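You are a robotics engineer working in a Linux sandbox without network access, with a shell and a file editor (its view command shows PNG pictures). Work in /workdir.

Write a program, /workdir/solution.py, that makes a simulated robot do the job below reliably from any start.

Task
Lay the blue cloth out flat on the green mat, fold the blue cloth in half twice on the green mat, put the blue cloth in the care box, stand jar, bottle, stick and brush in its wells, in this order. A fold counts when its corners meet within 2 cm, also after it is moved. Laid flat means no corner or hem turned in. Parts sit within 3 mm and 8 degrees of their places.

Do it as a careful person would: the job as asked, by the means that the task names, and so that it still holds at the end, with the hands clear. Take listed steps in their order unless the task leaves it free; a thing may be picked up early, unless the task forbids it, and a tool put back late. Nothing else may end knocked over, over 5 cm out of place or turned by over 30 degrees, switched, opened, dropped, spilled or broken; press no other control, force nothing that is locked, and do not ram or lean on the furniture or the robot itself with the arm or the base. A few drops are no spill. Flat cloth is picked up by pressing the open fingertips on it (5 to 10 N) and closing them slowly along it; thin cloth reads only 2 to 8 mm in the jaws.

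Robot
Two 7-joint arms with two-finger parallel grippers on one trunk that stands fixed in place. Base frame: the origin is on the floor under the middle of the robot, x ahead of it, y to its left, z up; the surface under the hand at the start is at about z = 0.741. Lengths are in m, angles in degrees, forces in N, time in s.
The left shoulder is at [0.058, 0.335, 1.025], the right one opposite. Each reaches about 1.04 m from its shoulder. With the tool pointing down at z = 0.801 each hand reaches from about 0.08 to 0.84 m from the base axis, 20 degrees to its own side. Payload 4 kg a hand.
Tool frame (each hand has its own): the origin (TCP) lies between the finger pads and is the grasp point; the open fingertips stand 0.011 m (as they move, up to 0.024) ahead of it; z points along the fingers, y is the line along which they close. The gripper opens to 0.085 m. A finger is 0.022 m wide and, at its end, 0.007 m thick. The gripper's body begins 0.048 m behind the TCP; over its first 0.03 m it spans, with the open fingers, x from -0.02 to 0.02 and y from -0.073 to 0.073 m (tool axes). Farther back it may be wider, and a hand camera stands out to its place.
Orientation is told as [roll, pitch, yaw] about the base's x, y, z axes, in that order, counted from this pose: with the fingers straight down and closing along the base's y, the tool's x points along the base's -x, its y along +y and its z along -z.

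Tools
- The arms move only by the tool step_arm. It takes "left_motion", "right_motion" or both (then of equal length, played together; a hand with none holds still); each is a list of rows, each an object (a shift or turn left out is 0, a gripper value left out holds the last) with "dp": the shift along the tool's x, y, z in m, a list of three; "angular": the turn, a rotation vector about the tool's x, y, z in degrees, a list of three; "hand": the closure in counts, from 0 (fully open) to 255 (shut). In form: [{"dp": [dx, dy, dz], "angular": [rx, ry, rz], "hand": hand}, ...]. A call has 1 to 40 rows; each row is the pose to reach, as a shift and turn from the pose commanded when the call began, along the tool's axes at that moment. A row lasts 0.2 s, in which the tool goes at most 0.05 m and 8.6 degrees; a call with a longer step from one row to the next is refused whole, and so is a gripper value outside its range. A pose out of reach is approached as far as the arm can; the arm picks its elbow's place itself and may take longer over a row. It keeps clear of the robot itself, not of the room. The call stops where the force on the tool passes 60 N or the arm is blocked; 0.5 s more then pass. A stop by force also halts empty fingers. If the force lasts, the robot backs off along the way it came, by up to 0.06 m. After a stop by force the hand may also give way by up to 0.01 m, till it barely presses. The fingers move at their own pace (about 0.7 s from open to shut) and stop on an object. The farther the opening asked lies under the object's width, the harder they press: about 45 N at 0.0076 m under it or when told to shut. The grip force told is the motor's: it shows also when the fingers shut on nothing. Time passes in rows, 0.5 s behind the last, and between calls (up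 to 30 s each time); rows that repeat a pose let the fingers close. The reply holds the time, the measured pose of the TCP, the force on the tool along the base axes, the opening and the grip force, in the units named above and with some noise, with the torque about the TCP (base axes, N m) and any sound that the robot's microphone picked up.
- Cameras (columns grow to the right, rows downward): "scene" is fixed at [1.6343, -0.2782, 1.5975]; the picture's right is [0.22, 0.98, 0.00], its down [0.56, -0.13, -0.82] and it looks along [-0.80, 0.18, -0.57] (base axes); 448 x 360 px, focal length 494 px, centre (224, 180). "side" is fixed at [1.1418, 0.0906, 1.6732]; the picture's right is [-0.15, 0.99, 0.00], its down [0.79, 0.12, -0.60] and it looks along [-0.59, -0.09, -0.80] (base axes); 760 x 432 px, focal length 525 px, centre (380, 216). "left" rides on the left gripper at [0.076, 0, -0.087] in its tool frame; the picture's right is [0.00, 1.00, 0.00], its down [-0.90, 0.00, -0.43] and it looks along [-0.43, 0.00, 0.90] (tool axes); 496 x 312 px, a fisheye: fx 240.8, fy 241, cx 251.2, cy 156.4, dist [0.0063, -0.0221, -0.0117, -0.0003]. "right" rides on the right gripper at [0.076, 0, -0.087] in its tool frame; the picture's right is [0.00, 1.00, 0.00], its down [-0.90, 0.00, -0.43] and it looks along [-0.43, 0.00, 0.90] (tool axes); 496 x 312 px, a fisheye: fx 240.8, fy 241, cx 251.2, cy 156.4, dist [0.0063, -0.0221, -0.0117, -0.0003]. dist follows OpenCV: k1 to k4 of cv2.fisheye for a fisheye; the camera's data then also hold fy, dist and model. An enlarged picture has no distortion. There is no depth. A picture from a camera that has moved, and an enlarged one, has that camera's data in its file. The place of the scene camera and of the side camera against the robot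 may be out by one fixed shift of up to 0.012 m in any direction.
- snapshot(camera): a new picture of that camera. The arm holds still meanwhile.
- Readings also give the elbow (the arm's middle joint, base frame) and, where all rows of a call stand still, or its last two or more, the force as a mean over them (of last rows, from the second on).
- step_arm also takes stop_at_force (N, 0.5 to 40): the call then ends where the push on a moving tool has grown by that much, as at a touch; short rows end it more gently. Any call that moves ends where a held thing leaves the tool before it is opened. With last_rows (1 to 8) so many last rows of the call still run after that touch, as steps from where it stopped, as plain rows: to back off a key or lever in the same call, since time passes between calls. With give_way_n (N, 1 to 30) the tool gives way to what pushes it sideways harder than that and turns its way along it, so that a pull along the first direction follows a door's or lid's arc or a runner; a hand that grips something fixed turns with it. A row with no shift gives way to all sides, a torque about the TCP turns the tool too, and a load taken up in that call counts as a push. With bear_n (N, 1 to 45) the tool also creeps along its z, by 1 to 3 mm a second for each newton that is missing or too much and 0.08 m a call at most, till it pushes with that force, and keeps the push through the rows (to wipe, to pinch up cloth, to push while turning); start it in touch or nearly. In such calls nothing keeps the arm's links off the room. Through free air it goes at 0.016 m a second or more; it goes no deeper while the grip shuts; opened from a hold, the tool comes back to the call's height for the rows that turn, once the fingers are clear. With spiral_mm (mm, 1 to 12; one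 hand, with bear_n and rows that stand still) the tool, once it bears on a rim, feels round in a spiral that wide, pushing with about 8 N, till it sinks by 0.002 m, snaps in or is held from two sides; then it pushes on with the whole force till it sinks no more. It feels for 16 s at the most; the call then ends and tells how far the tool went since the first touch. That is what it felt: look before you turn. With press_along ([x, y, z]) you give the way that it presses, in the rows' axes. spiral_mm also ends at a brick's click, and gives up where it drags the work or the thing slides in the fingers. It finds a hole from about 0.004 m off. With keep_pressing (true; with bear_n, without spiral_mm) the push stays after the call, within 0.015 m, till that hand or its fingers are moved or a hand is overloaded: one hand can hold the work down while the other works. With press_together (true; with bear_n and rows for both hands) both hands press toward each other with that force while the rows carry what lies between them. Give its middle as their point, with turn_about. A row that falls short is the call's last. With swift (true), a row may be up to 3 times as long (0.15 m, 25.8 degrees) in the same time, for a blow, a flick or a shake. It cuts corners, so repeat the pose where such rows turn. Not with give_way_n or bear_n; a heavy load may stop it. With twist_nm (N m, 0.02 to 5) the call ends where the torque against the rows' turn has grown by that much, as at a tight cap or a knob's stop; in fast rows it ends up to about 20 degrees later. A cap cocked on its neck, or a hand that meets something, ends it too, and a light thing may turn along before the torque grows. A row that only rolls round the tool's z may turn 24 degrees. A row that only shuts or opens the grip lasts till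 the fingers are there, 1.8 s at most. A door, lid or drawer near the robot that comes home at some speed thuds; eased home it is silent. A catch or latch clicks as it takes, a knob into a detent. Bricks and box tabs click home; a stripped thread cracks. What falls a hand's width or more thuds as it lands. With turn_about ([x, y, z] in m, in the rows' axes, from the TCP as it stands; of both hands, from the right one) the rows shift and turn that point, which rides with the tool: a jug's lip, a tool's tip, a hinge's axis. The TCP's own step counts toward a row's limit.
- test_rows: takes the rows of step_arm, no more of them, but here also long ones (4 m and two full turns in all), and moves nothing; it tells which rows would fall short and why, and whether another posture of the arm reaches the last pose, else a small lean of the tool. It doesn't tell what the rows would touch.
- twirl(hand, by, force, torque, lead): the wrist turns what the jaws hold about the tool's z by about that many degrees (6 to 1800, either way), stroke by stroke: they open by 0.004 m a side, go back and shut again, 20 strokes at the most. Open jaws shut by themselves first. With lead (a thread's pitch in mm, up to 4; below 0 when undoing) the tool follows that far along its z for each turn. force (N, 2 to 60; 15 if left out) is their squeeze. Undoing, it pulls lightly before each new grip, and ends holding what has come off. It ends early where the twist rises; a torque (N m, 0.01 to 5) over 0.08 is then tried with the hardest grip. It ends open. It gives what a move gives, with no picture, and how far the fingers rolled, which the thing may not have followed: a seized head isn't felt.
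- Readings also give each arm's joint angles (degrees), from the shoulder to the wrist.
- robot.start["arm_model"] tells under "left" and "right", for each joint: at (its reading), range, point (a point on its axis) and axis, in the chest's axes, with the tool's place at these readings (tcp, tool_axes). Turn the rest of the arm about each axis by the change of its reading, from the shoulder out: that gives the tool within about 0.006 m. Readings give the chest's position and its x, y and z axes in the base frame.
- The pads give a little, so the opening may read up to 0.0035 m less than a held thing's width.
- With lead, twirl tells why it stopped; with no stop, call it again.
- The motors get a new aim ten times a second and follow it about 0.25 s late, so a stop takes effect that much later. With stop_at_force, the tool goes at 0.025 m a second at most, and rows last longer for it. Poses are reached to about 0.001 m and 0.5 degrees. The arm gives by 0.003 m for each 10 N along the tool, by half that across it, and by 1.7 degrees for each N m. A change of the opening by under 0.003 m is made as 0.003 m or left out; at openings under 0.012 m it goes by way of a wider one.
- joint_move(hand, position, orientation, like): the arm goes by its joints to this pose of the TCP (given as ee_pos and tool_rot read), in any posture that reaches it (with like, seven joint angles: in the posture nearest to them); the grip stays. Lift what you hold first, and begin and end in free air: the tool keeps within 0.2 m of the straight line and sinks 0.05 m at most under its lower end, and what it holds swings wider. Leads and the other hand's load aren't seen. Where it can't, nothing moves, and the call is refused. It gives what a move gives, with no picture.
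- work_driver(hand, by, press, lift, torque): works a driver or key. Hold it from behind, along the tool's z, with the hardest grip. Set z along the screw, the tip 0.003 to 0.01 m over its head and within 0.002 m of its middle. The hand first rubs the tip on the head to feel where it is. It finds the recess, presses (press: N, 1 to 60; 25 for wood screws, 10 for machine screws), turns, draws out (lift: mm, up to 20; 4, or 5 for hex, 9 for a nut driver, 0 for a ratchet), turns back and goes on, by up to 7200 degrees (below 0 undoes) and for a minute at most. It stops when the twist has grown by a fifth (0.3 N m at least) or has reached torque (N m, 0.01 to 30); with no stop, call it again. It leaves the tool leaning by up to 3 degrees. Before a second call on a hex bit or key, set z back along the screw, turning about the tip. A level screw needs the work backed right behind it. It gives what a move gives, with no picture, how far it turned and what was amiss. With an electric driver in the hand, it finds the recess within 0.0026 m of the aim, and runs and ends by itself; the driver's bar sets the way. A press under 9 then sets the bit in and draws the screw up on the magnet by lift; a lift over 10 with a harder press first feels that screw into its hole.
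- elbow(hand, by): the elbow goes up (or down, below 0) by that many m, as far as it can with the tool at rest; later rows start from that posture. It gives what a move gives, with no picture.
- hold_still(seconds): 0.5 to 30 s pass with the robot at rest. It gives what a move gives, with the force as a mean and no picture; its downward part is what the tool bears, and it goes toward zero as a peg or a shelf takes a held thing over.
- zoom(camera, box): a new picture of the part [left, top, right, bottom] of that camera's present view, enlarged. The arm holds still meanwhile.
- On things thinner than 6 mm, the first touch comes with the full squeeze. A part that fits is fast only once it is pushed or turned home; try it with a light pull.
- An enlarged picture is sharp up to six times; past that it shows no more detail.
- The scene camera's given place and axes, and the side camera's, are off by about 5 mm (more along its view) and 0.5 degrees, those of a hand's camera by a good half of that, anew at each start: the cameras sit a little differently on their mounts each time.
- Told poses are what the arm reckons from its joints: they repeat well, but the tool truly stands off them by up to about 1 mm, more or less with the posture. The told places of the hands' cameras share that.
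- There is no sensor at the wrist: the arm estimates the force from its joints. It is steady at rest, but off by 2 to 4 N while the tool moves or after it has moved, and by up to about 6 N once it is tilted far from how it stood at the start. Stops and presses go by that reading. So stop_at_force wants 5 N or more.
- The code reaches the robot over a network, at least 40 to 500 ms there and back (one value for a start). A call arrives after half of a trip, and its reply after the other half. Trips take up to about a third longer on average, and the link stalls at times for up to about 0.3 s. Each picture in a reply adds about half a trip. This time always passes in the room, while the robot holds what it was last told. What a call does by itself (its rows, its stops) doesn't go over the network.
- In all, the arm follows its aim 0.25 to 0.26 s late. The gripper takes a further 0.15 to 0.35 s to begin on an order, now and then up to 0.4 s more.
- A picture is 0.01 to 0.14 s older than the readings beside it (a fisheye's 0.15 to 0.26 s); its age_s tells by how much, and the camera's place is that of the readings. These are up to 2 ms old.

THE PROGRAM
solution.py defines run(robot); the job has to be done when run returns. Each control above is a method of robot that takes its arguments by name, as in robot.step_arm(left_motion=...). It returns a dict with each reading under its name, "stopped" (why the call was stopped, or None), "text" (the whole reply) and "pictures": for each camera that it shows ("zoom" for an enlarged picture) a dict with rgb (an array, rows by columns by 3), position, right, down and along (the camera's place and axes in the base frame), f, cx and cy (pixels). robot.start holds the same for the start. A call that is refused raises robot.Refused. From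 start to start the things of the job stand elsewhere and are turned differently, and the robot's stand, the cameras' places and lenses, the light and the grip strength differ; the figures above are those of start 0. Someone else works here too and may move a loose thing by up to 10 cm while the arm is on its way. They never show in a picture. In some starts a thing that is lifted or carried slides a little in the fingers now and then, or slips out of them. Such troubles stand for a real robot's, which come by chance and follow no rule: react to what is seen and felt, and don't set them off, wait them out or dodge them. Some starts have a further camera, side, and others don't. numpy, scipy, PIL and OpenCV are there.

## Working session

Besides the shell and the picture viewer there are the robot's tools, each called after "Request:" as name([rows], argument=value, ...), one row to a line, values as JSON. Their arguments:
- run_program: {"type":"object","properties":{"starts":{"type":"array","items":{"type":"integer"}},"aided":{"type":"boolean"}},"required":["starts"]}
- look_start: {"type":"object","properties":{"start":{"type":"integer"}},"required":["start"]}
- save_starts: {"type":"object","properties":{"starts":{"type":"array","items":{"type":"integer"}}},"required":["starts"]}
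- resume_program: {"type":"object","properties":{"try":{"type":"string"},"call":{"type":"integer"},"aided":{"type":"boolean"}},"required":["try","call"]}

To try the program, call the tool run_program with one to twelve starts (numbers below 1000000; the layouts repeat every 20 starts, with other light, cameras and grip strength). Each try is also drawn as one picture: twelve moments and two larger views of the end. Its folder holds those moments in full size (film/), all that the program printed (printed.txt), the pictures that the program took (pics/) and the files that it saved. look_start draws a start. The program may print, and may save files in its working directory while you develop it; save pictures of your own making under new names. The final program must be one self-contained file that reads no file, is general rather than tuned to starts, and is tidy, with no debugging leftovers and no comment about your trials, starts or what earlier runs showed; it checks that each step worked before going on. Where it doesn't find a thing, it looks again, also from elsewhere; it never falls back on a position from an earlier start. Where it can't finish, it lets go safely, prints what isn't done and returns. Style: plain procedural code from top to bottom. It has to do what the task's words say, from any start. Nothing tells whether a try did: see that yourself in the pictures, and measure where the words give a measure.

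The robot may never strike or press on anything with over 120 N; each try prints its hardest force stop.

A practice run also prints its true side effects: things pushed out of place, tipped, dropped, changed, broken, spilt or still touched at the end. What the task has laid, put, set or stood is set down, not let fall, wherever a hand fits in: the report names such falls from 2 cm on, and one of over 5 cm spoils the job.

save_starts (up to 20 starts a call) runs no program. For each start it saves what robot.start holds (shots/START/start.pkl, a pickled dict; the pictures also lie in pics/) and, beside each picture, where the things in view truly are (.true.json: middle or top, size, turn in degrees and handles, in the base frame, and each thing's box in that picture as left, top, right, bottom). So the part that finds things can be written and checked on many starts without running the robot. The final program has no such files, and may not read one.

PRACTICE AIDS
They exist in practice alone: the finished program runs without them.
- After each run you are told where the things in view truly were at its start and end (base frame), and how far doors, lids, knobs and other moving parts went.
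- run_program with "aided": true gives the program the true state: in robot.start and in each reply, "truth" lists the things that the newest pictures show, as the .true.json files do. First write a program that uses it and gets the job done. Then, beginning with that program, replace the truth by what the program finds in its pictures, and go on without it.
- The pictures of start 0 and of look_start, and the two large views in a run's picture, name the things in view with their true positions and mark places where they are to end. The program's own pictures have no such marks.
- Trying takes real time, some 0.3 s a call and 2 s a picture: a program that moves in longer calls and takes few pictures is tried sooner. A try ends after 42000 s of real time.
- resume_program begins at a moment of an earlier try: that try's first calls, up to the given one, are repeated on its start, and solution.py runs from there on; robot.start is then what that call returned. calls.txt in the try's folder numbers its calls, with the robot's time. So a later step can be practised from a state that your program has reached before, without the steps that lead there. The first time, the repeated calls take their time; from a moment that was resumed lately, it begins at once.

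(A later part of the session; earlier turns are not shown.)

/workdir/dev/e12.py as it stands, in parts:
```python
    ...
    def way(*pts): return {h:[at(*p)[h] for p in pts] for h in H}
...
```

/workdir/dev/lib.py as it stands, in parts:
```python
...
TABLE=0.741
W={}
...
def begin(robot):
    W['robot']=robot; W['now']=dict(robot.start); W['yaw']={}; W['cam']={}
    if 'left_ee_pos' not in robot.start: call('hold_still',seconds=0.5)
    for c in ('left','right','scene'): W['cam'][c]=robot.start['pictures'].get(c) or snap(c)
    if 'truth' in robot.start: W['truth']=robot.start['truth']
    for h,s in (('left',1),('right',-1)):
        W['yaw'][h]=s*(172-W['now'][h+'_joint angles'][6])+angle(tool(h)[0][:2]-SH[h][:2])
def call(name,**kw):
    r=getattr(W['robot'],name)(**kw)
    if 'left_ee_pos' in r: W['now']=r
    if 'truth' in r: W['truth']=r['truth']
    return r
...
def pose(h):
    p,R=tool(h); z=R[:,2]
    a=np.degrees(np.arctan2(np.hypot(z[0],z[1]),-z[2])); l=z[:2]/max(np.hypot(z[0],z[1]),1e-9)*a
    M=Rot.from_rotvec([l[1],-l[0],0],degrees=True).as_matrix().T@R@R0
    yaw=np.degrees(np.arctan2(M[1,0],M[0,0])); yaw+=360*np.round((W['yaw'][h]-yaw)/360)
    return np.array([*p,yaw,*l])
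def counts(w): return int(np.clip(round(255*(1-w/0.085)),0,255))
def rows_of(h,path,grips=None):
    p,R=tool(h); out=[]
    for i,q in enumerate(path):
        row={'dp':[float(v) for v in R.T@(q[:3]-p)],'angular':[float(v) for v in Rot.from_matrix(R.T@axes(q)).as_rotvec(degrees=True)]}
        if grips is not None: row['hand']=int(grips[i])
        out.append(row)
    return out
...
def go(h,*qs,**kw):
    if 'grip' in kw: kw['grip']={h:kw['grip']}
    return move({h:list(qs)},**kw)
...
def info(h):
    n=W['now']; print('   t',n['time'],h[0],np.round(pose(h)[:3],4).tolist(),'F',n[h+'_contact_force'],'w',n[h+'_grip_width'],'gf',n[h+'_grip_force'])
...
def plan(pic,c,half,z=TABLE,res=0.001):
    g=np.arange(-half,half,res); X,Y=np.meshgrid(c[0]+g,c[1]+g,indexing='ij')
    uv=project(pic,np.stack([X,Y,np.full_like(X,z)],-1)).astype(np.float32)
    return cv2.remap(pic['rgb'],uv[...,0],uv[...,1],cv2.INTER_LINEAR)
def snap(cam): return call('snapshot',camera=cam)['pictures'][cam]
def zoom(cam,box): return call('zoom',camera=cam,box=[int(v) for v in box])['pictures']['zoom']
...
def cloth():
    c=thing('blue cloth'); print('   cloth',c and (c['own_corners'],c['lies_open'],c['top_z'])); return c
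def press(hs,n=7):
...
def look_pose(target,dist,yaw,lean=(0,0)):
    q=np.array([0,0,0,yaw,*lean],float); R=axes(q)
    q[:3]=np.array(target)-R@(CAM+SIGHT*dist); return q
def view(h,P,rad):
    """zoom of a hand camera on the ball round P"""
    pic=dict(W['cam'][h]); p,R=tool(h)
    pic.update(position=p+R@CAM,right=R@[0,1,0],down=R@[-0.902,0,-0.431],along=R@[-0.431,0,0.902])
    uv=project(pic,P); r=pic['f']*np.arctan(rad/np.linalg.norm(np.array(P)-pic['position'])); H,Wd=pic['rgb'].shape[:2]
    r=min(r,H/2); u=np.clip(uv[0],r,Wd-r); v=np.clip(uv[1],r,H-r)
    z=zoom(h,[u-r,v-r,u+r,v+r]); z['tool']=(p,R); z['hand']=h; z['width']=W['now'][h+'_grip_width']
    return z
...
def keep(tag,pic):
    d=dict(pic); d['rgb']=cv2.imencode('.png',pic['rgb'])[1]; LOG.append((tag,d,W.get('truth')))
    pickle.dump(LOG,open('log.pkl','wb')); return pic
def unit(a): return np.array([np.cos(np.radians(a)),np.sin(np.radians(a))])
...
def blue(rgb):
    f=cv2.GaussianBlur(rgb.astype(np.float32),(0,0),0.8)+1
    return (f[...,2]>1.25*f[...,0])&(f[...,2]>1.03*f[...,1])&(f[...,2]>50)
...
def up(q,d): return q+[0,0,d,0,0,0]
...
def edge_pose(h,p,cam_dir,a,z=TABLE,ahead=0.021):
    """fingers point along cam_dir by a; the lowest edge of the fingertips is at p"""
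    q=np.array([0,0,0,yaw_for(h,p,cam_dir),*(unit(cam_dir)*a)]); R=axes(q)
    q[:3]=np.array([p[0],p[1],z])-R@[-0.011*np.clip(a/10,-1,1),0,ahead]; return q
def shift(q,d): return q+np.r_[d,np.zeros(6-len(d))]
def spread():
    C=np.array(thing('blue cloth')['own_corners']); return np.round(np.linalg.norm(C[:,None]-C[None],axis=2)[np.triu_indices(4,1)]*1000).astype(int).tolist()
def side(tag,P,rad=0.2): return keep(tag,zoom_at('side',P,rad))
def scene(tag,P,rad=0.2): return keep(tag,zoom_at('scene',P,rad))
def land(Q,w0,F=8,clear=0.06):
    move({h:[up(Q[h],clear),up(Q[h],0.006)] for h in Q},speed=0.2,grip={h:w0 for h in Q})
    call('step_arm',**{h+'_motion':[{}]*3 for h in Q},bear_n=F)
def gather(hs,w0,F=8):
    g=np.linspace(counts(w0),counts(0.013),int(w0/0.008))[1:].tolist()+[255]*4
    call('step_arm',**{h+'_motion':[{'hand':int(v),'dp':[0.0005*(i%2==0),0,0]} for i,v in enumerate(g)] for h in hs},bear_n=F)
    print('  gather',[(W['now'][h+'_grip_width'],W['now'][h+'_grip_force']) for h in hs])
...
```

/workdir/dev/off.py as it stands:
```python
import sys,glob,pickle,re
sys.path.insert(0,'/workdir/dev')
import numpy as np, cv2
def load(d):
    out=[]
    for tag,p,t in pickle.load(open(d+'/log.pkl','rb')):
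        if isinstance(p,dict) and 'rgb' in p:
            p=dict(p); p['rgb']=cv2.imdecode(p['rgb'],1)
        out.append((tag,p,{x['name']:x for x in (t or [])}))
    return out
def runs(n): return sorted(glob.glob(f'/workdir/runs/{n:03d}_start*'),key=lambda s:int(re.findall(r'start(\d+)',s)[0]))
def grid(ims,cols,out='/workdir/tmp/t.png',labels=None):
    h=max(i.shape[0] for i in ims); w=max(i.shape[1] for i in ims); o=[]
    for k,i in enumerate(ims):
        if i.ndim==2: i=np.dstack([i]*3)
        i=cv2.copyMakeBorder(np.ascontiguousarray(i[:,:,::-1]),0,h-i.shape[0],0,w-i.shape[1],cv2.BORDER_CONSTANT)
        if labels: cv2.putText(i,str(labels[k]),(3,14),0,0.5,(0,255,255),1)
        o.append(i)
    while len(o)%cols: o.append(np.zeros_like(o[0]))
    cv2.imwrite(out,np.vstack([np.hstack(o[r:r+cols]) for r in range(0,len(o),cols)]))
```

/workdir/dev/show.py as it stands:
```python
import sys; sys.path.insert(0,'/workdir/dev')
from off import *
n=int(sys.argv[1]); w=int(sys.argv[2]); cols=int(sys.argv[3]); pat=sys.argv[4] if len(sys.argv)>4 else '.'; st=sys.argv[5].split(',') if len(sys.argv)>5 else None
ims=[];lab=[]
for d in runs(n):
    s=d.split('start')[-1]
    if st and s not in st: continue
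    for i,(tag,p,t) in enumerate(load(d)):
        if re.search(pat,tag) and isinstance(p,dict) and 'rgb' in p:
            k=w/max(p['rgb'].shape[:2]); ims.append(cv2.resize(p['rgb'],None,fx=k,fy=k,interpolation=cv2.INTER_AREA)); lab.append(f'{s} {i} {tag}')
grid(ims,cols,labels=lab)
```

View /workdir/tmp/t.png

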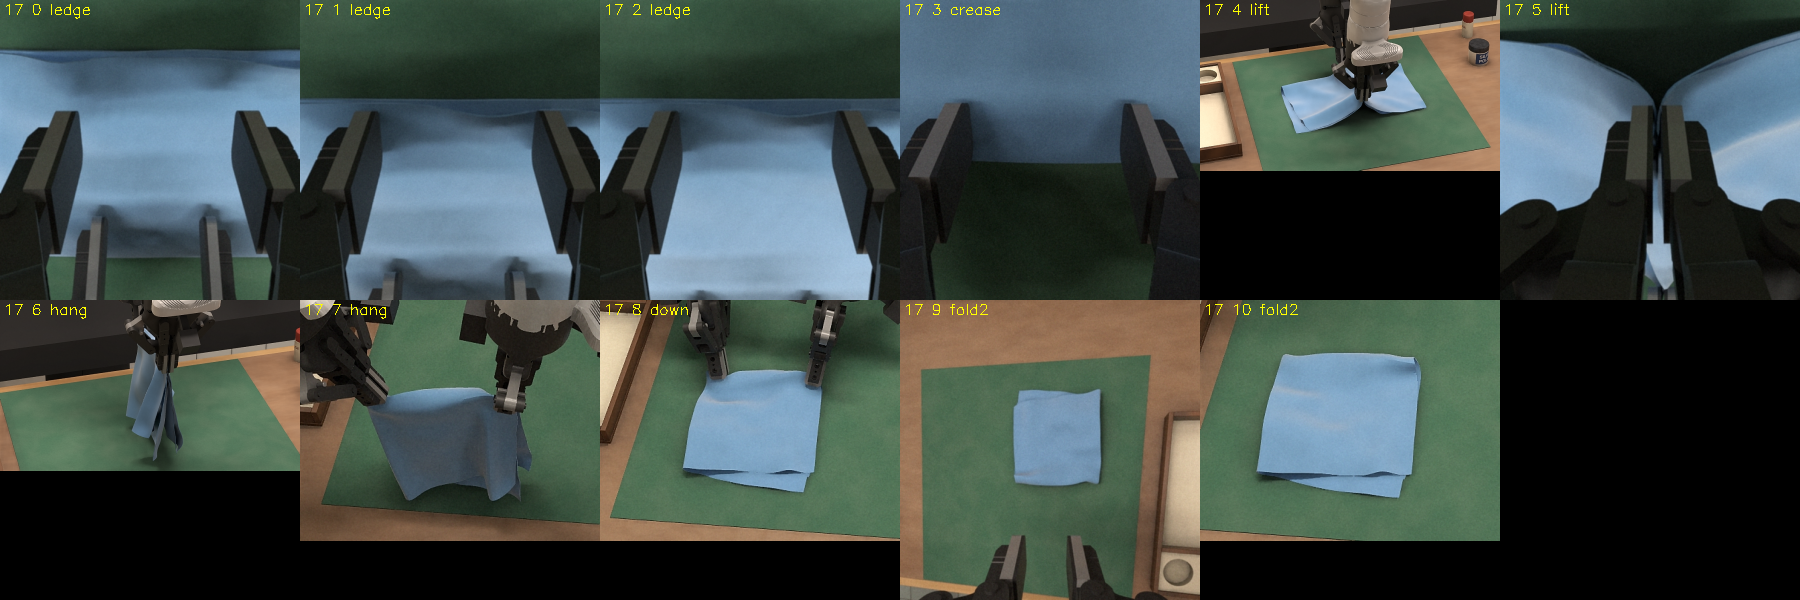

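```bash
cd /workdir
cat > dev/e13.py <<'EOF'
def run(robot):
    begin(robot); L='left'; R='right'; W['pic_side']=snap('side'); cloth(); print(spread())
    c=[0.585,-0.06]; pic=view(R,[*c,TABLE],0.15); m=blue(plan(pic,c,0.15)); I,J=np.nonzero(m); P=np.stack([I,J],1)*0.001+np.array(c)-0.15
    O=np.array([np.percentile(P[:,0],2),np.percentile(P[:,1],2)]); print(O)
    q=edge_pose(R,O+unit(45)*0.024,45,0); w0=0.05
    land({R:q},w0,clear=0.1); keep('open',zoom(R,[170,120,330,280])); gather([R],w0)
    go(R,shift(q,[0.01,0.01,0.06]),speed=0.1,settle=1); keep('lift',zoom(R,[170,120,330,280])); side('lift',[0.56,-0.08,0.78],0.15); info(R)
    go(R,shift(q,[0.06,0.06,0.16]),shift(q,[0.09,0.09,0.25]),speed=0.1,settle=2); scene('hang',[0.6,-0.04,0.88],0.15); side('hang',[0.6,-0.04,0.88],0.15); cloth(); print(spread())
    box=np.array([0.515,-0.345]); d=unit(-135); end=box+d*(0.11-0.024)
    def at(s,z): return edge_pose(R,end+d*s,45,0,z=0.746+z)
    go(R,at(-0.2,0.25),speed=0.15,settle=2); scene('hang',[*box,0.85],0.17)
    go(R,at(-0.19,0.19),at(-0.1,0.11),speed=0.1,settle=1); side('half',[*box,0.78],0.15)
    go(R,at(-0.02,0.04),at(0,0.006),speed=0.1,settle=1); side('in',[*box,0.75],0.15)
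    go(R,pose(R),grip=0.035,settle=2); go(R,up(pose(R),0.08),speed=0.1)
    go(R,look_pose([*box,TABLE],0.4,-180,(13,0)),settle=2); keep('box',view(R,[*box,TABLE],0.15)); scene('box',[*box,TABLE],0.15); cloth(); print(spread())
EOF
cat dev/lib.py dev/e13.py > solution.py
```

```text
(no output)
```

Request:
resume_program(try="014_start17", call=86, aided=true)

```text
start 17: the program ran to its end; ended at 190 s after 27 calls; force stops 0; side effects: none; picture: runs/015_start17/film.png
truly, at the start (base frame, m): blue cloth middle [0.613, 0.265, 0.759], its own corners [[0.501, 0.291, 0.741], [0.598, 0.26, 0.741], [0.76, 0.239, 0.741], [0.581, 0.205, 0.742]], 25% lying open; green mat top [0.51, 0.0, 0.741], turned -90.0 degrees; care box top [0.515, -0.345, 0.746], turned -90.0 degrees; polish jar middle [0.437, 0.299, 0.763], turned 124.0 degrees; dip bottle middle [0.368, 0.442, 0.777], turned 24.0 degrees; rouge stick middle [0.33, 0.316, 0.769], turned -4.0 degrees; dusting brush middle [0.459, 0.394, 0.777], turned 49.0 degrees; walnut care box middle [0.48, -0.345, 0.755], turned -90.0 degrees
truly, at the end (base frame, m): blue cloth middle [0.522, -0.353, 0.757], its own corners [[0.592, -0.3, 0.761], [0.615, -0.287, 0.75], [0.613, -0.29, 0.749], [0.566, -0.296, 0.762]], 22% lying open; green mat top [0.51, 0.0, 0.741], turned -90.0 degrees; care box top [0.515, -0.345, 0.746], turned -90.0 degrees; polish jar middle [0.437, 0.299, 0.763], turned 124.0 degrees; dip bottle middle [0.368, 0.442, 0.777], turned 24.0 degrees; rouge stick middle [0.33, 0.316, 0.769], turned -4.0 degrees; dusting brush middle [0.459, 0.394, 0.777], turned 49.0 degrees; walnut care box middle [0.48, -0.345, 0.755], turned -90.0 degrees
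   cloth ([[0.672, 0.009, 0.742], [0.671, -0.007, 0.742], [0.652, 0.011, 0.743], [0.645, 0.017, 0.742]], 0.26, 0.773)
[16, 20, 28, 26, 35, 9]
[ 0.514 -0.133]
  gather [(0.0019, 10.2)]
   t 168.7 r [0.5396, -0.1057, 0.8177] F [-0.7, 0.6, -0.5] w 0.0019 gf 9.7
   cloth ([[0.655, -0.007, 0.829], [0.644, 0.007, 0.784], [0.636, 0.007, 0.784], [0.638, 0.002, 0.849]], 0.1, 0.997)
[48, 51, 28, 8, 65, 65]
   cloth ([[0.592, -0.3, 0.761], [0.615, -0.287, 0.75], [0.613, -0.29, 0.749], [0.566, -0.296, 0.762]], 0.22, 0.783)
[29, 26, 26, 4, 51, 49]
```

```bash
cd /workdir; tail -3 runs/014_start17/calls.txt; python3 dev/show.py 15 300 5
```

```text
84 152.9 s step_arm
85 153.1 s zoom
86 153.2 s zoom
```

View /workdir/tmp/t.png

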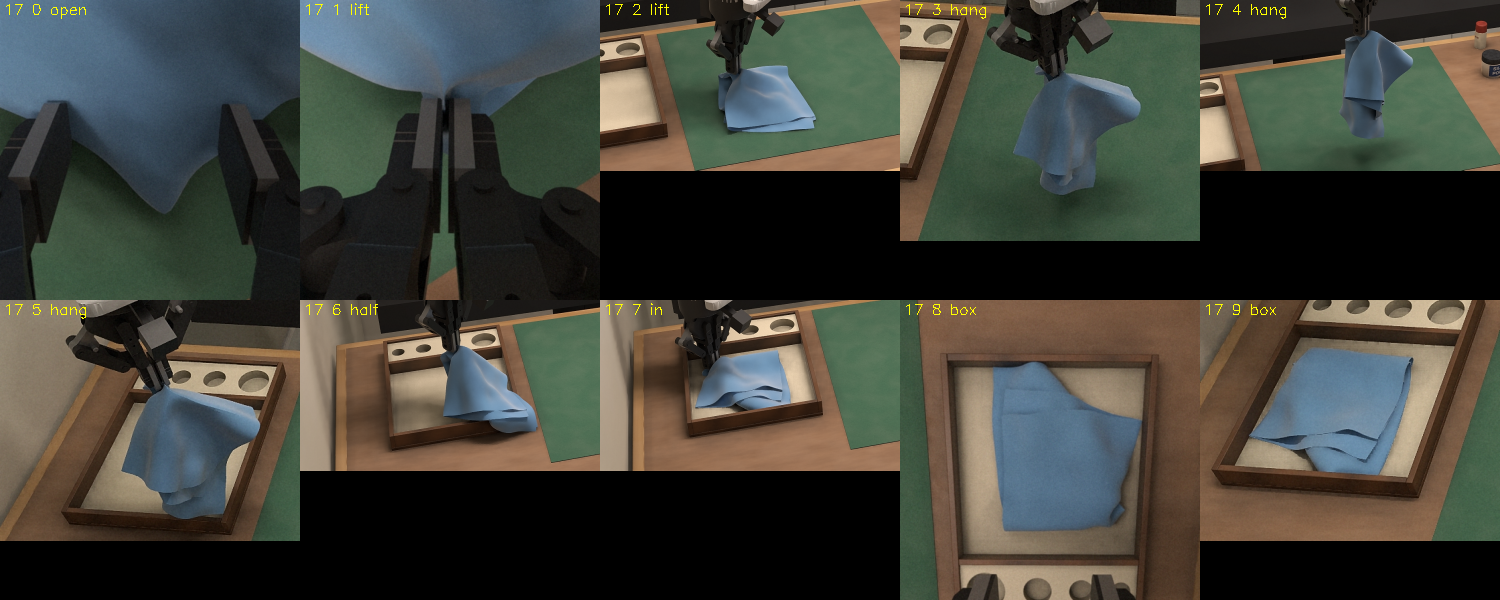

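```bash
cd /workdir
cat >> dev/lib.py <<'EOF'
def sweep(hs,w0,sh,F=8):
    ws=np.r_[np.linspace(w0,0.013,int(w0/0.007))[1:],0,0,0,0]; rows={}
    for h in hs:
        q=pose(h)
        rows[h+'_motion']=rows_of(h,[q+[*(np.array(sh[h])*(1-w/w0)),0.0004*(i%2),0,0,0] for i,w in enumerate(np.r_[w0,ws[:-1]])],[counts(w) for w in ws])
    call('step_arm',**rows,bear_n=F)
    print('  sweep',[(W['now'][h+'_grip_width'],W['now'][h+'_grip_force']) for h in hs])
EOF
cat > dev/e14.py <<'EOF'
def run(robot):
    begin(robot); L='left'; R='right'; W['pic_side']=snap('side'); cloth(); print(spread())
    c=[0.585,-0.06]; pic=view(R,[*c,TABLE],0.15); m=blue(plan(pic,c,0.15)); I,J=np.nonzero(m); P=np.stack([I,J],1)*0.001+np.array(c)-0.15
    y=(np.percentile(P[:,1],2)+np.percentile(P[:,1],98))/2; x=P[abs(P[:,1]-y)<0.01,0].min(); print(x,y)
    w0=0.05; q=edge_pose(R,[x+0.04-w0/2,y],-90,0)
    land({R:q},w0,clear=0.1); keep('open',zoom(R,[170,120,330,280])); sweep([R],w0,{R:[0.022,0]}); keep('shut',zoom(R,[170,120,330,280])); q=pose(R)
    go(R,shift(q,[0.015,0,0.06]),speed=0.1,settle=1); side('lift',[0.56,-0.06,0.78],0.15); info(R)
    go(R,shift(q,[0.06,0,0.12]),shift(q,[0.09,0,0.18]),speed=0.1,settle=2); scene('hang',[0.62,-0.06,0.86],0.13); side('hang',[0.62,-0.06,0.86],0.13); cloth(); print(spread())
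    box=np.array([0.515,-0.345]); d=unit(180); end=box+d*(0.078-0.035); n=0.115
    def at(s,z): return edge_pose(R,end+d*s,-90,0,z=0.746+z)
    go(R,at(-n,0.18),speed=0.12,settle=2); scene('hang',[*box,0.85],0.17)
    go(R,at(-n+0.005,n+0.02),at(-n+0.025,n-0.012),at(-n*0.4,n*0.55),speed=0.08,settle=1); side('half',[*box,0.78],0.15)
    go(R,at(-0.015,0.03),at(0,0.004),speed=0.08,settle=1); side('in',[*box,0.75],0.15); q=pose(R)
    ws=np.r_[np.linspace(0.013,0.05,6),0.05,0.05]
    call('step_arm',right_motion=rows_of(R,[shift(q,[-0.45*w,0,-0.001]) for w in np.r_[0,ws[:-1]]],[counts(w) for w in ws]))
    go(R,up(pose(R),0.08),speed=0.1)
    go(R,look_pose([*box,TABLE],0.4,-180,(13,0)),settle=2); keep('box',view(R,[*box,TABLE],0.15)); scene('box',[*box,TABLE],0.15); cloth(); print(spread())
EOF
cat dev/lib.py dev/e14.py > solution.py
```

```text
(no output)
```

Request:
resume_program(try="014_start17", call=86, aided=true)

```text
start 17: the program ran to its end; ended at 188 s after 27 calls; force stops 0; side effects: none; picture: runs/016_start17/film.png
truly, at the start (base frame, m): blue cloth middle [0.613, 0.265, 0.759], its own corners [[0.501, 0.291, 0.741], [0.598, 0.26, 0.741], [0.76, 0.239, 0.741], [0.581, 0.205, 0.742]], 25% lying open; green mat top [0.51, 0.0, 0.741], turned -90.0 degrees; care box top [0.515, -0.345, 0.746], turned -90.0 degrees; polish jar middle [0.437, 0.299, 0.763], turned 124.0 degrees; dip bottle middle [0.368, 0.442, 0.777], turned 24.0 degrees; rouge stick middle [0.33, 0.316, 0.769], turned -4.0 degrees; dusting brush middle [0.459, 0.394, 0.777], turned 49.0 degrees; walnut care box middle [0.48, -0.345, 0.755], turned -90.0 degrees
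truly, at the end (base frame, m): blue cloth middle [0.518, -0.351, 0.753], its own corners [[0.603, -0.287, 0.749], [0.601, -0.296, 0.748], [0.591, -0.272, 0.751], [0.582, -0.281, 0.749]], 25% lying open; green mat top [0.51, 0.0, 0.741], turned -90.0 degrees; care box top [0.51, -0.345, 0.746], turned -90.0 degrees; polish jar middle [0.437, 0.299, 0.763], turned 124.0 degrees; dip bottle middle [0.368, 0.442, 0.777], turned 24.0 degrees; rouge stick middle [0.33, 0.316, 0.769], turned -4.0 degrees; dusting brush middle [0.459, 0.394, 0.777], turned 49.0 degrees; walnut care box middle [0.475, -0.345, 0.755], turned -90.0 degrees
   cloth ([[0.672, 0.009, 0.742], [0.671, -0.007, 0.742], [0.652, 0.011, 0.743], [0.645, 0.017, 0.742]], 0.26, 0.773)
[16, 20, 28, 26, 35, 9]
0.5089999999999999 -0.058499999999999996
  sweep [(0.0029, 37.1)]
   t 165.3 r [0.5624, -0.058, 0.8243] F [0.4, 0.3, -0.6] w 0.0029 gf 36.7
   cloth ([[0.662, 0.005, 0.801], [0.65, -0.002, 0.795], [0.644, 0.02, 0.802], [0.661, 0.002, 0.825]], 0.1, 0.954)
[15, 23, 24, 24, 32, 34]
   cloth ([[0.603, -0.287, 0.749], [0.601, -0.296, 0.748], [0.591, -0.272, 0.751], [0.582, -0.281, 0.749]], 0.25, 0.785)
[9, 19, 22, 26, 24, 13]
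```

```bash
cd /workdir; python3 dev/show.py 16 300 5
```

```text
(no output)
```

View /workdir/tmp/t.png

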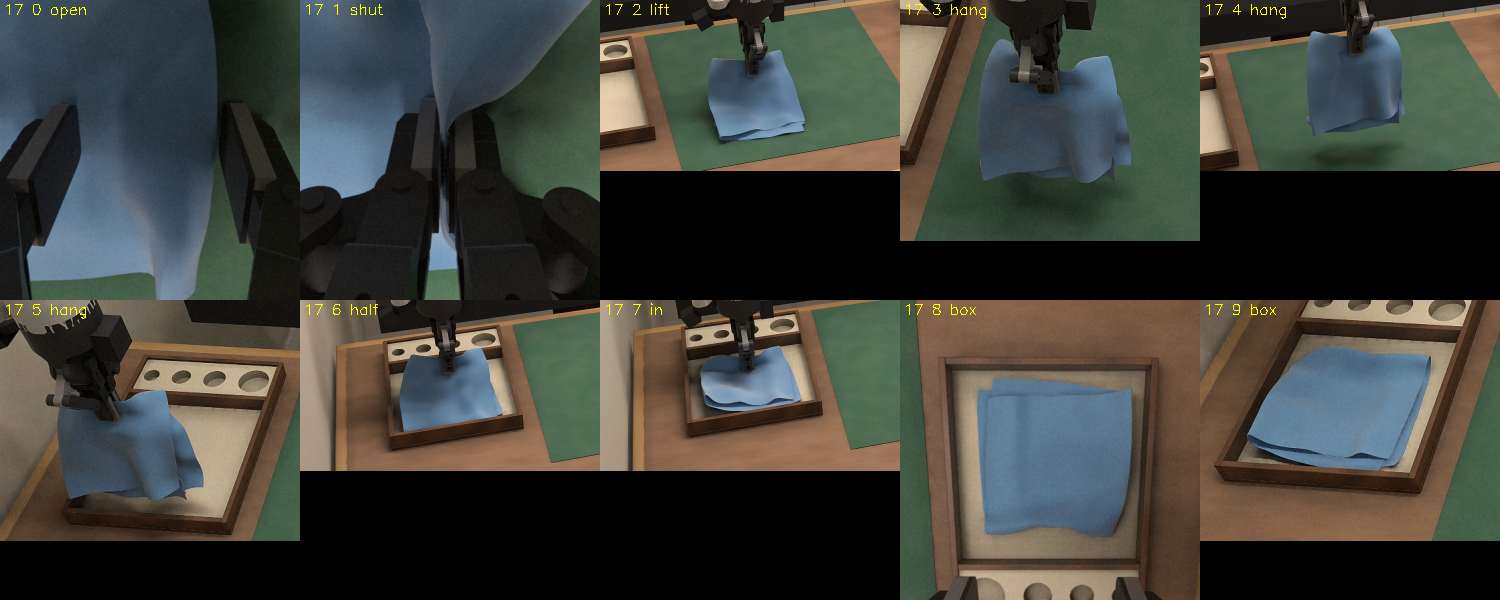

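```bash
cd /workdir
cat > tmp/heaps.py <<'EOF'
import sys; sys.path.insert(0,'/workdir/dev')
from off import *; from lib import *
ims=[];lab=[]
for d in runs(5):
    L=load(d); tag,p,t=[x for x in L if x[0]=='heap0'][0]
    c=np.array(t['blue cloth']['centre']); res=0.001; half=0.2
    im=plan(p,c,half,res=res).copy()
    for k,q in enumerate(t['blue cloth']['own_corners']):
        ij=(np.array(q[:2])-c[:2]+half)/res; cv2.circle(im,(int(ij[1]),int(ij[0])),3,(255,0,0),1); cv2.putText(im,str(k),(int(ij[1])+4,int(ij[0])),0,0.4,(255,255,0),1)
    ims.append(im[:,50:350]); lab.append(d.split('start')[1])
grid(ims,6,labels=lab)
EOF
python3 tmp/heaps.py
```

```text
(no output)
```

View /workdir/tmp/t.png

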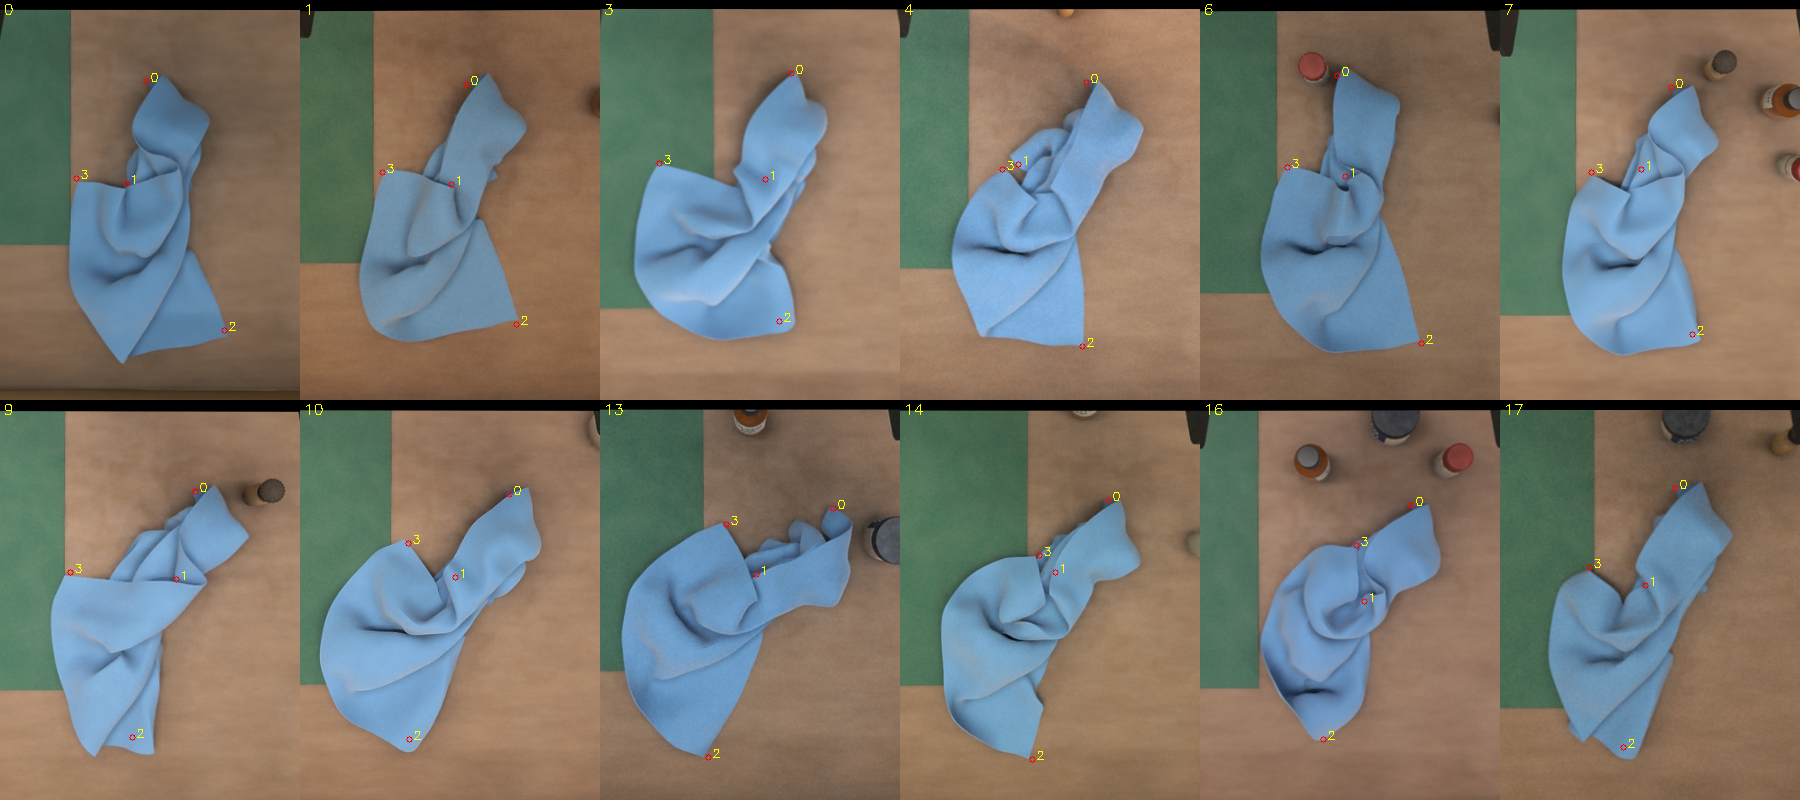

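```bash
mkdir -p /workdir/src; cd /workdir
cat > src/a_base.py <<'EOF'
"""Spread a cloth on the mat, fold it twice, put it in the care box and stand four things in the box's wells.

A pose is [x, y, z, heading, lean x, lean y]: the place of the shut fingertips, the direction in which the
hand's camera stands out, and the way the fingers point off the vertical, in degrees.
"""
import cv2
import numpy as np
from scipy import ndimage
from scipy.optimize import least_squares
from scipy.spatial.transform import Rotation

LEFT, RIGHT = 'left', 'right'
HANDS = (LEFT, RIGHT)
SIGN = {LEFT: 1, RIGHT: -1}
DOWN = np.diag([-1.0, 1.0, -1.0])
FULL = 0.085                                # widest opening
TIP = 0.024                                 # shut fingertips ahead of the TCP
WRIST = 0.334                               # wrist behind the fingertips
NEAREST, FARTHEST = 0.31, 0.712             # wrist from the shoulder
CAMERA = np.array([0.076, 0.0, -0.087])     # hand camera in the tool frame
SIGHT = np.array([-0.233, 0.0, 0.972])      # middle of the part of its view that the fingers leave free

state = {}


class Trouble(Exception):
    """The job cannot go on."""


# ---------------------------------------------------------------- geometry

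def unit(degrees):
    return np.array([np.cos(np.radians(degrees)), np.sin(np.radians(degrees))])


def angle(v):
    return np.degrees(np.arctan2(v[1], v[0]))


def wrap(degrees):
    return (degrees + 180) % 360 - 180


def norm(v):
    return np.linalg.norm(v, axis=-1)


def along(v):
    return v / max(norm(v), 1e-9)


def square_to(v):
    """The vector turned left by a right angle."""
    return np.array([-v[1], v[0]])


def above(xy, height=0.0):
    return np.array([xy[0], xy[1], state['table'] + height])


def shifted(q, *delta):
    return q + np.r_[delta, np.zeros(6 - len(delta))]


def raised(q, height):
    return shifted(q, 0, 0, height)


def tilt(lean):
    return Rotation.from_rotvec([lean[1], -lean[0], 0], degrees=True).as_matrix()


def frame(q):
    return tilt(q[4:]) @ Rotation.from_euler('z', q[3] + 180, degrees=True).as_matrix() @ DOWN


def backed(q, distance):
    return shifted(q, *(-distance * frame(q)[:, 2]))


def shoulder(hand):
    return state['chest'] + [0.058, 0.335 * SIGN[hand], 0]


def bearing(hand, p):
    return angle(np.asarray(p)[:2] - shoulder(hand)[:2])


def stretch(hand, q):
    return norm(backed(q, WRIST)[:3] - shoulder(hand))


def make_pose(hand, tip, heading, lean=(0, 0)):
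    """The pose, with its heading counted the way the wrist can turn."""
    out = bearing(hand, tip)
    return np.array([*tip, out + wrap(heading - out), *lean], float)


def reaching(hand, tip, heading, lean=(0, 0)):
    """The pose, leaning toward or away from the shoulder as far as the arm's reach asks."""
    q = make_pose(hand, tip, heading, lean)
    out = unit(bearing(hand, tip))
    for _ in range(70):
        if NEAREST < stretch(hand, q) < FARTHEST:
            break
        q[4:] += out if stretch(hand, q) >= FARTHEST else -out
    return q


# ---------------------------------------------------------------- motion

def call(name, **arguments):
    reply = getattr(state['robot'], name)(**arguments)
    if 'left_ee_pos' in reply:
        state['now'] = reply
    return reply


def reading(hand, name):
    return state['now'][f'{hand}_{name}']


def tool(hand):
    axes = Rotation.from_euler('xyz', reading(hand, 'tool_rot'), degrees=True).as_matrix() @ DOWN
    return np.array(reading(hand, 'ee_pos'), float), axes


def pose(hand):
    tcp, axes = tool(hand)
    z = axes[:, 2]
    lean = along(z[:2]) * np.degrees(np.arctan2(norm(z[:2]), -z[2]))
    rough = bearing(hand, tcp) - SIGN[hand] * (8 + reading(hand, 'joint angles')[6])
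    heading = rough + wrap(angle(tilt(lean).T @ axes[:, 0]) - rough)
    return np.array([*(tcp + TIP * z), heading, *lean])


def counts(width):
    return int(np.clip(round(255 * (1 - width / FULL)), 0, 255))


def tips_ahead(width):
    """How far the fingertips stand ahead of the TCP at this opening."""
    return np.interp(width, [0, 0.03, 0.05, 0.07, FULL], [TIP, 0.0232, 0.0208, 0.0163, 0.011])


def step(paths, widths=None, **options):
    """One call of step_arm; paths and widths give each hand's poses and openings row by row."""
    for hand, path in paths.items():
        tcp, axes = tool(hand)
        rows = []
        for i, q in enumerate(path):
            turn = Rotation.from_matrix(axes.T @ frame(q)).as_rotvec(degrees=True)
            rows.append({'dp': (axes.T @ (backed(q, TIP)[:3] - tcp)).tolist(), 'angular': turn.tolist()})
            if widths and hand in widths:
                rows[-1]['hand'] = counts(widths[hand][i])
        options[hand + '_motion'] = rows
    return call('step_arm', **options)


def move(ways, speed=0.22, spin=40, grip=None, settle=0, **options):
    """Take the hands through their lists of poses together; tells whether they got to the end."""
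    ways = {hand: np.vstack([pose(hand), *way]) for hand, way in ways.items()}
    legs = [np.diff(way, axis=0) for way in ways.values()]
    times = np.max([np.maximum(norm(leg[:, :3]) / speed, norm(leg[:, 3:]) / spin) for leg in legs], axis=0)
    marks = np.r_[0, np.cumsum(np.maximum(times, 1e-3))]
    count = int(np.ceil(marks[-1] / 0.2)) + 1
    pace = np.ones(count)
    pace[[0, -1]] = 0.5
    clock = np.r_[np.cumsum(pace) / pace.sum(), np.ones(settle)] * marks[-1]
    paths = {hand: np.array([np.interp(clock, marks, column) for column in way.T]).T for hand, way in ways.items()}
    if speed > 0.22 or spin > 40:
        options['swift'] = True
    done = 0
    while done < len(clock):
        part = {hand: path[done:done + 40] for hand, path in paths.items()}
        reply = step(part, {hand: [width] * 40 for hand, width in (grip or {}).items()}, **options)
        peek(reply)
        if reply['stopped'] and 'left the tool' in reply['stopped']:
            gaps = sum(norm((path - pose(hand)) * [1, 1, 1, 0.004, 0.004, 0.004]) for hand, path in part.items())
            done += int(np.argmin(gaps)) + 1
            done = min(done, len(clock) - 1) if gaps[-1] > 0.004 else done
        elif reply['stopped'] or any('out of reach' in key for key in reply):
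            return False
        else:
            done += 40
    return True


def go(hand, *way, grip=None, **options):
    return move({hand: way}, grip=None if grip is None else {hand: grip}, **options)


def travel(goals, grip=None, settle=0, height=0.16):
    """Brisk move through free air, at least so high above the table on the way."""
    ways = {}
    for hand, goal in goals.items():
        start = pose(hand)
        far = norm(goal[:2] - start[:2]) > 0.03 or abs(goal[3] - start[3]) > 15
        lifts = [max(0, state['table'] + height - q[2]) if far else 0 for q in (start, goal)]
        ways[hand] = [raised(start, lifts[0]), raised(goal, lifts[1]), goal]
    return move(ways, speed=0.33, spin=80, grip=grip, settle=settle)


def rest_pose(hand):
    """Beside the work and above everything on the table."""
    return reaching(hand, [0.44, 0.42 if hand == LEFT else -0.40, state['table'] + 0.3], 0, (10, 0))


def holding(hand):
    return reading(hand, 'grip_width') > 0.0008


# ---------------------------------------------------------------- cameras

def project(pic, points):
    d = np.asarray(points, float) - pic['position']
    x, y, z = d @ pic['right'], d @ pic['down'], d @ pic['along']
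    if pic.get('model') == 'fisheye':
        r = np.hypot(x, y) + 1e-12
        theta = np.arctan2(r, z)
        scale = np.where(theta < 1.2, theta * np.polyval([*pic['dist'][::-1], 1], theta ** 2), 1e3) / r
    else:
        scale = 1 / np.maximum(z, 1e-4)
    return np.stack([pic['cx'] + pic['f'] * x * scale, pic['cy'] + pic.get('fy', pic['f']) * y * scale], -1)


def colours(pic, points):
    """The colours in which a two-dimensional array of points shows; black outside the picture."""
    uv = project(pic, points).astype(np.float32)
    return cv2.remap(pic['rgb'], uv[..., 0], uv[..., 1], cv2.INTER_LINEAR).astype(np.float32)


def grid(centre, half, pitch):
    """Square array of places round a centre; rows run along x and columns along y."""
    ticks = np.arange(-round(half / pitch), round(half / pitch) + 1) * pitch
    return np.stack(np.meshgrid(centre[0] + ticks, centre[1] + ticks, indexing='ij'), -1)


def plan(pic, places, height=0.0):
    """The picture as it falls on the level plane so high above the table."""
    return colours(pic, np.dstack([places, np.full(places.shape[:2], state['table'] + height)]))


def corrected(pic, error):
    """A hand camera's picture with the error of its mount (shift and turn, in tool axes) taken out."""
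    axes = pic['axes']
    turn = Rotation.from_rotvec(axes @ error[3:]).as_matrix()
    return {**pic, 'position': pic['position'] + axes @ error[:3],
            **{name: turn @ pic[name] for name in ('right', 'down', 'along')}}


def hand_picture(hand, pic):
    return corrected({**pic, 'axes': tool(hand)[1]}, state['mount'][hand])


def snapshot(camera):
    pic = call('snapshot', camera=camera)['pictures'][camera]
    return hand_picture(camera, pic) if camera in HANDS else pic


def close_up(hand, target, radius):
    """Enlarged picture from a hand's camera of the ball round the target."""
    tcp, axes = tool(hand)
    lens = {**state['lens'][hand], 'position': tcp + axes @ CAMERA, 'right': axes @ [0, 1, 0],
            'down': axes @ [-0.902, 0, -0.431], 'along': axes @ [-0.431, 0, 0.902]}
    rows, columns = lens['rgb'].shape[:2]
    half = min(lens['f'] * np.arctan(radius / norm(target - lens['position'])), rows / 2)
    u, v = np.clip(project(lens, target), half, [columns - half, rows - half])
    box = [int(u - half), int(v - half), int(u + half), int(v + half)]
    return hand_picture(hand, call('zoom', camera=hand, box=box)['pictures']['zoom'])


def look_pose(hand, target, distance, heading=None, slant=(0, 0)):
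    """Pose from which the hand's camera looks down on the target, at no more slant than asked or needed."""
    out = bearing(hand, target)
    heading = out if heading is None else heading
    q = make_pose(hand, target, heading, 13.5 * unit(heading) + slant)
    for _ in range(50):
        q[:3] = target - frame(q) @ (CAMERA + SIGHT * distance - [0, 0, TIP])
        if NEAREST < stretch(hand, q) < FARTHEST:
            break
        q[4:] += unit(out) if stretch(hand, q) >= FARTHEST else -unit(out)
    return q


def green(rgb):
    r, g, b = np.moveaxis(rgb + 1, -1, 0)
    return (g > 1.15 * r) & (g > 1.06 * b) & (g > 25)


def blue(rgb):
    r, g, b = np.moveaxis(cv2.GaussianBlur(rgb, (0, 0), 0.8) + 1, -1, 0)
    return (b > 1.25 * r) & (b > 1.03 * g) & (b > 45)


def largest(mask):
    labels, count = ndimage.label(ndimage.binary_opening(mask, iterations=2))
    if count == 0:
        return labels > 0
    return ndimage.binary_fill_holes(labels == 1 + np.argmax(np.bincount(labels.ravel())[1:]))

EOF
cat > tmp/t1.py <<'EOF'
import sys,pickle,json; sys.path.insert(0,'/workdir/dev'); sys.path.insert(0,'/workdir/src')
import off
from a_base import *
state['table']=0.741
ims=[]
for k in range(20):
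    s=pickle.load(open(f'shots/{k}/start.pkl','rb')); p=s['pictures']['scene']
    G=grid([0.65,0],0.7,0.005); im=plan(p,G); o=im.astype(np.uint8).copy()
    m=largest(green(im)); b=largest(blue(im)); o[m^ndimage.binary_erosion(m)]=(255,255,0); o[b^ndimage.binary_erosion(b)]=(255,0,0)
    ims.append(o[40:240])
    if k==0: print({a:type(v) for a,v in p.items()}, s['chest position'])
off.grid(ims,5,labels=list(range(20)))
EOF
python3 tmp/t1.py
```

```text
{'position': <class 'numpy.ndarray'>, 'right': <class 'numpy.ndarray'>, 'down': <class 'numpy.ndarray'>, 'along': <class 'numpy.ndarray'>, 'f': <class 'float'>, 'cx': <class 'float'>, 'cy': <class 'float'>, 'age_s': <class 'float'>, 'rgb': <class 'numpy.ndarray'>} [0.0, -0.0, 1.0248]
```

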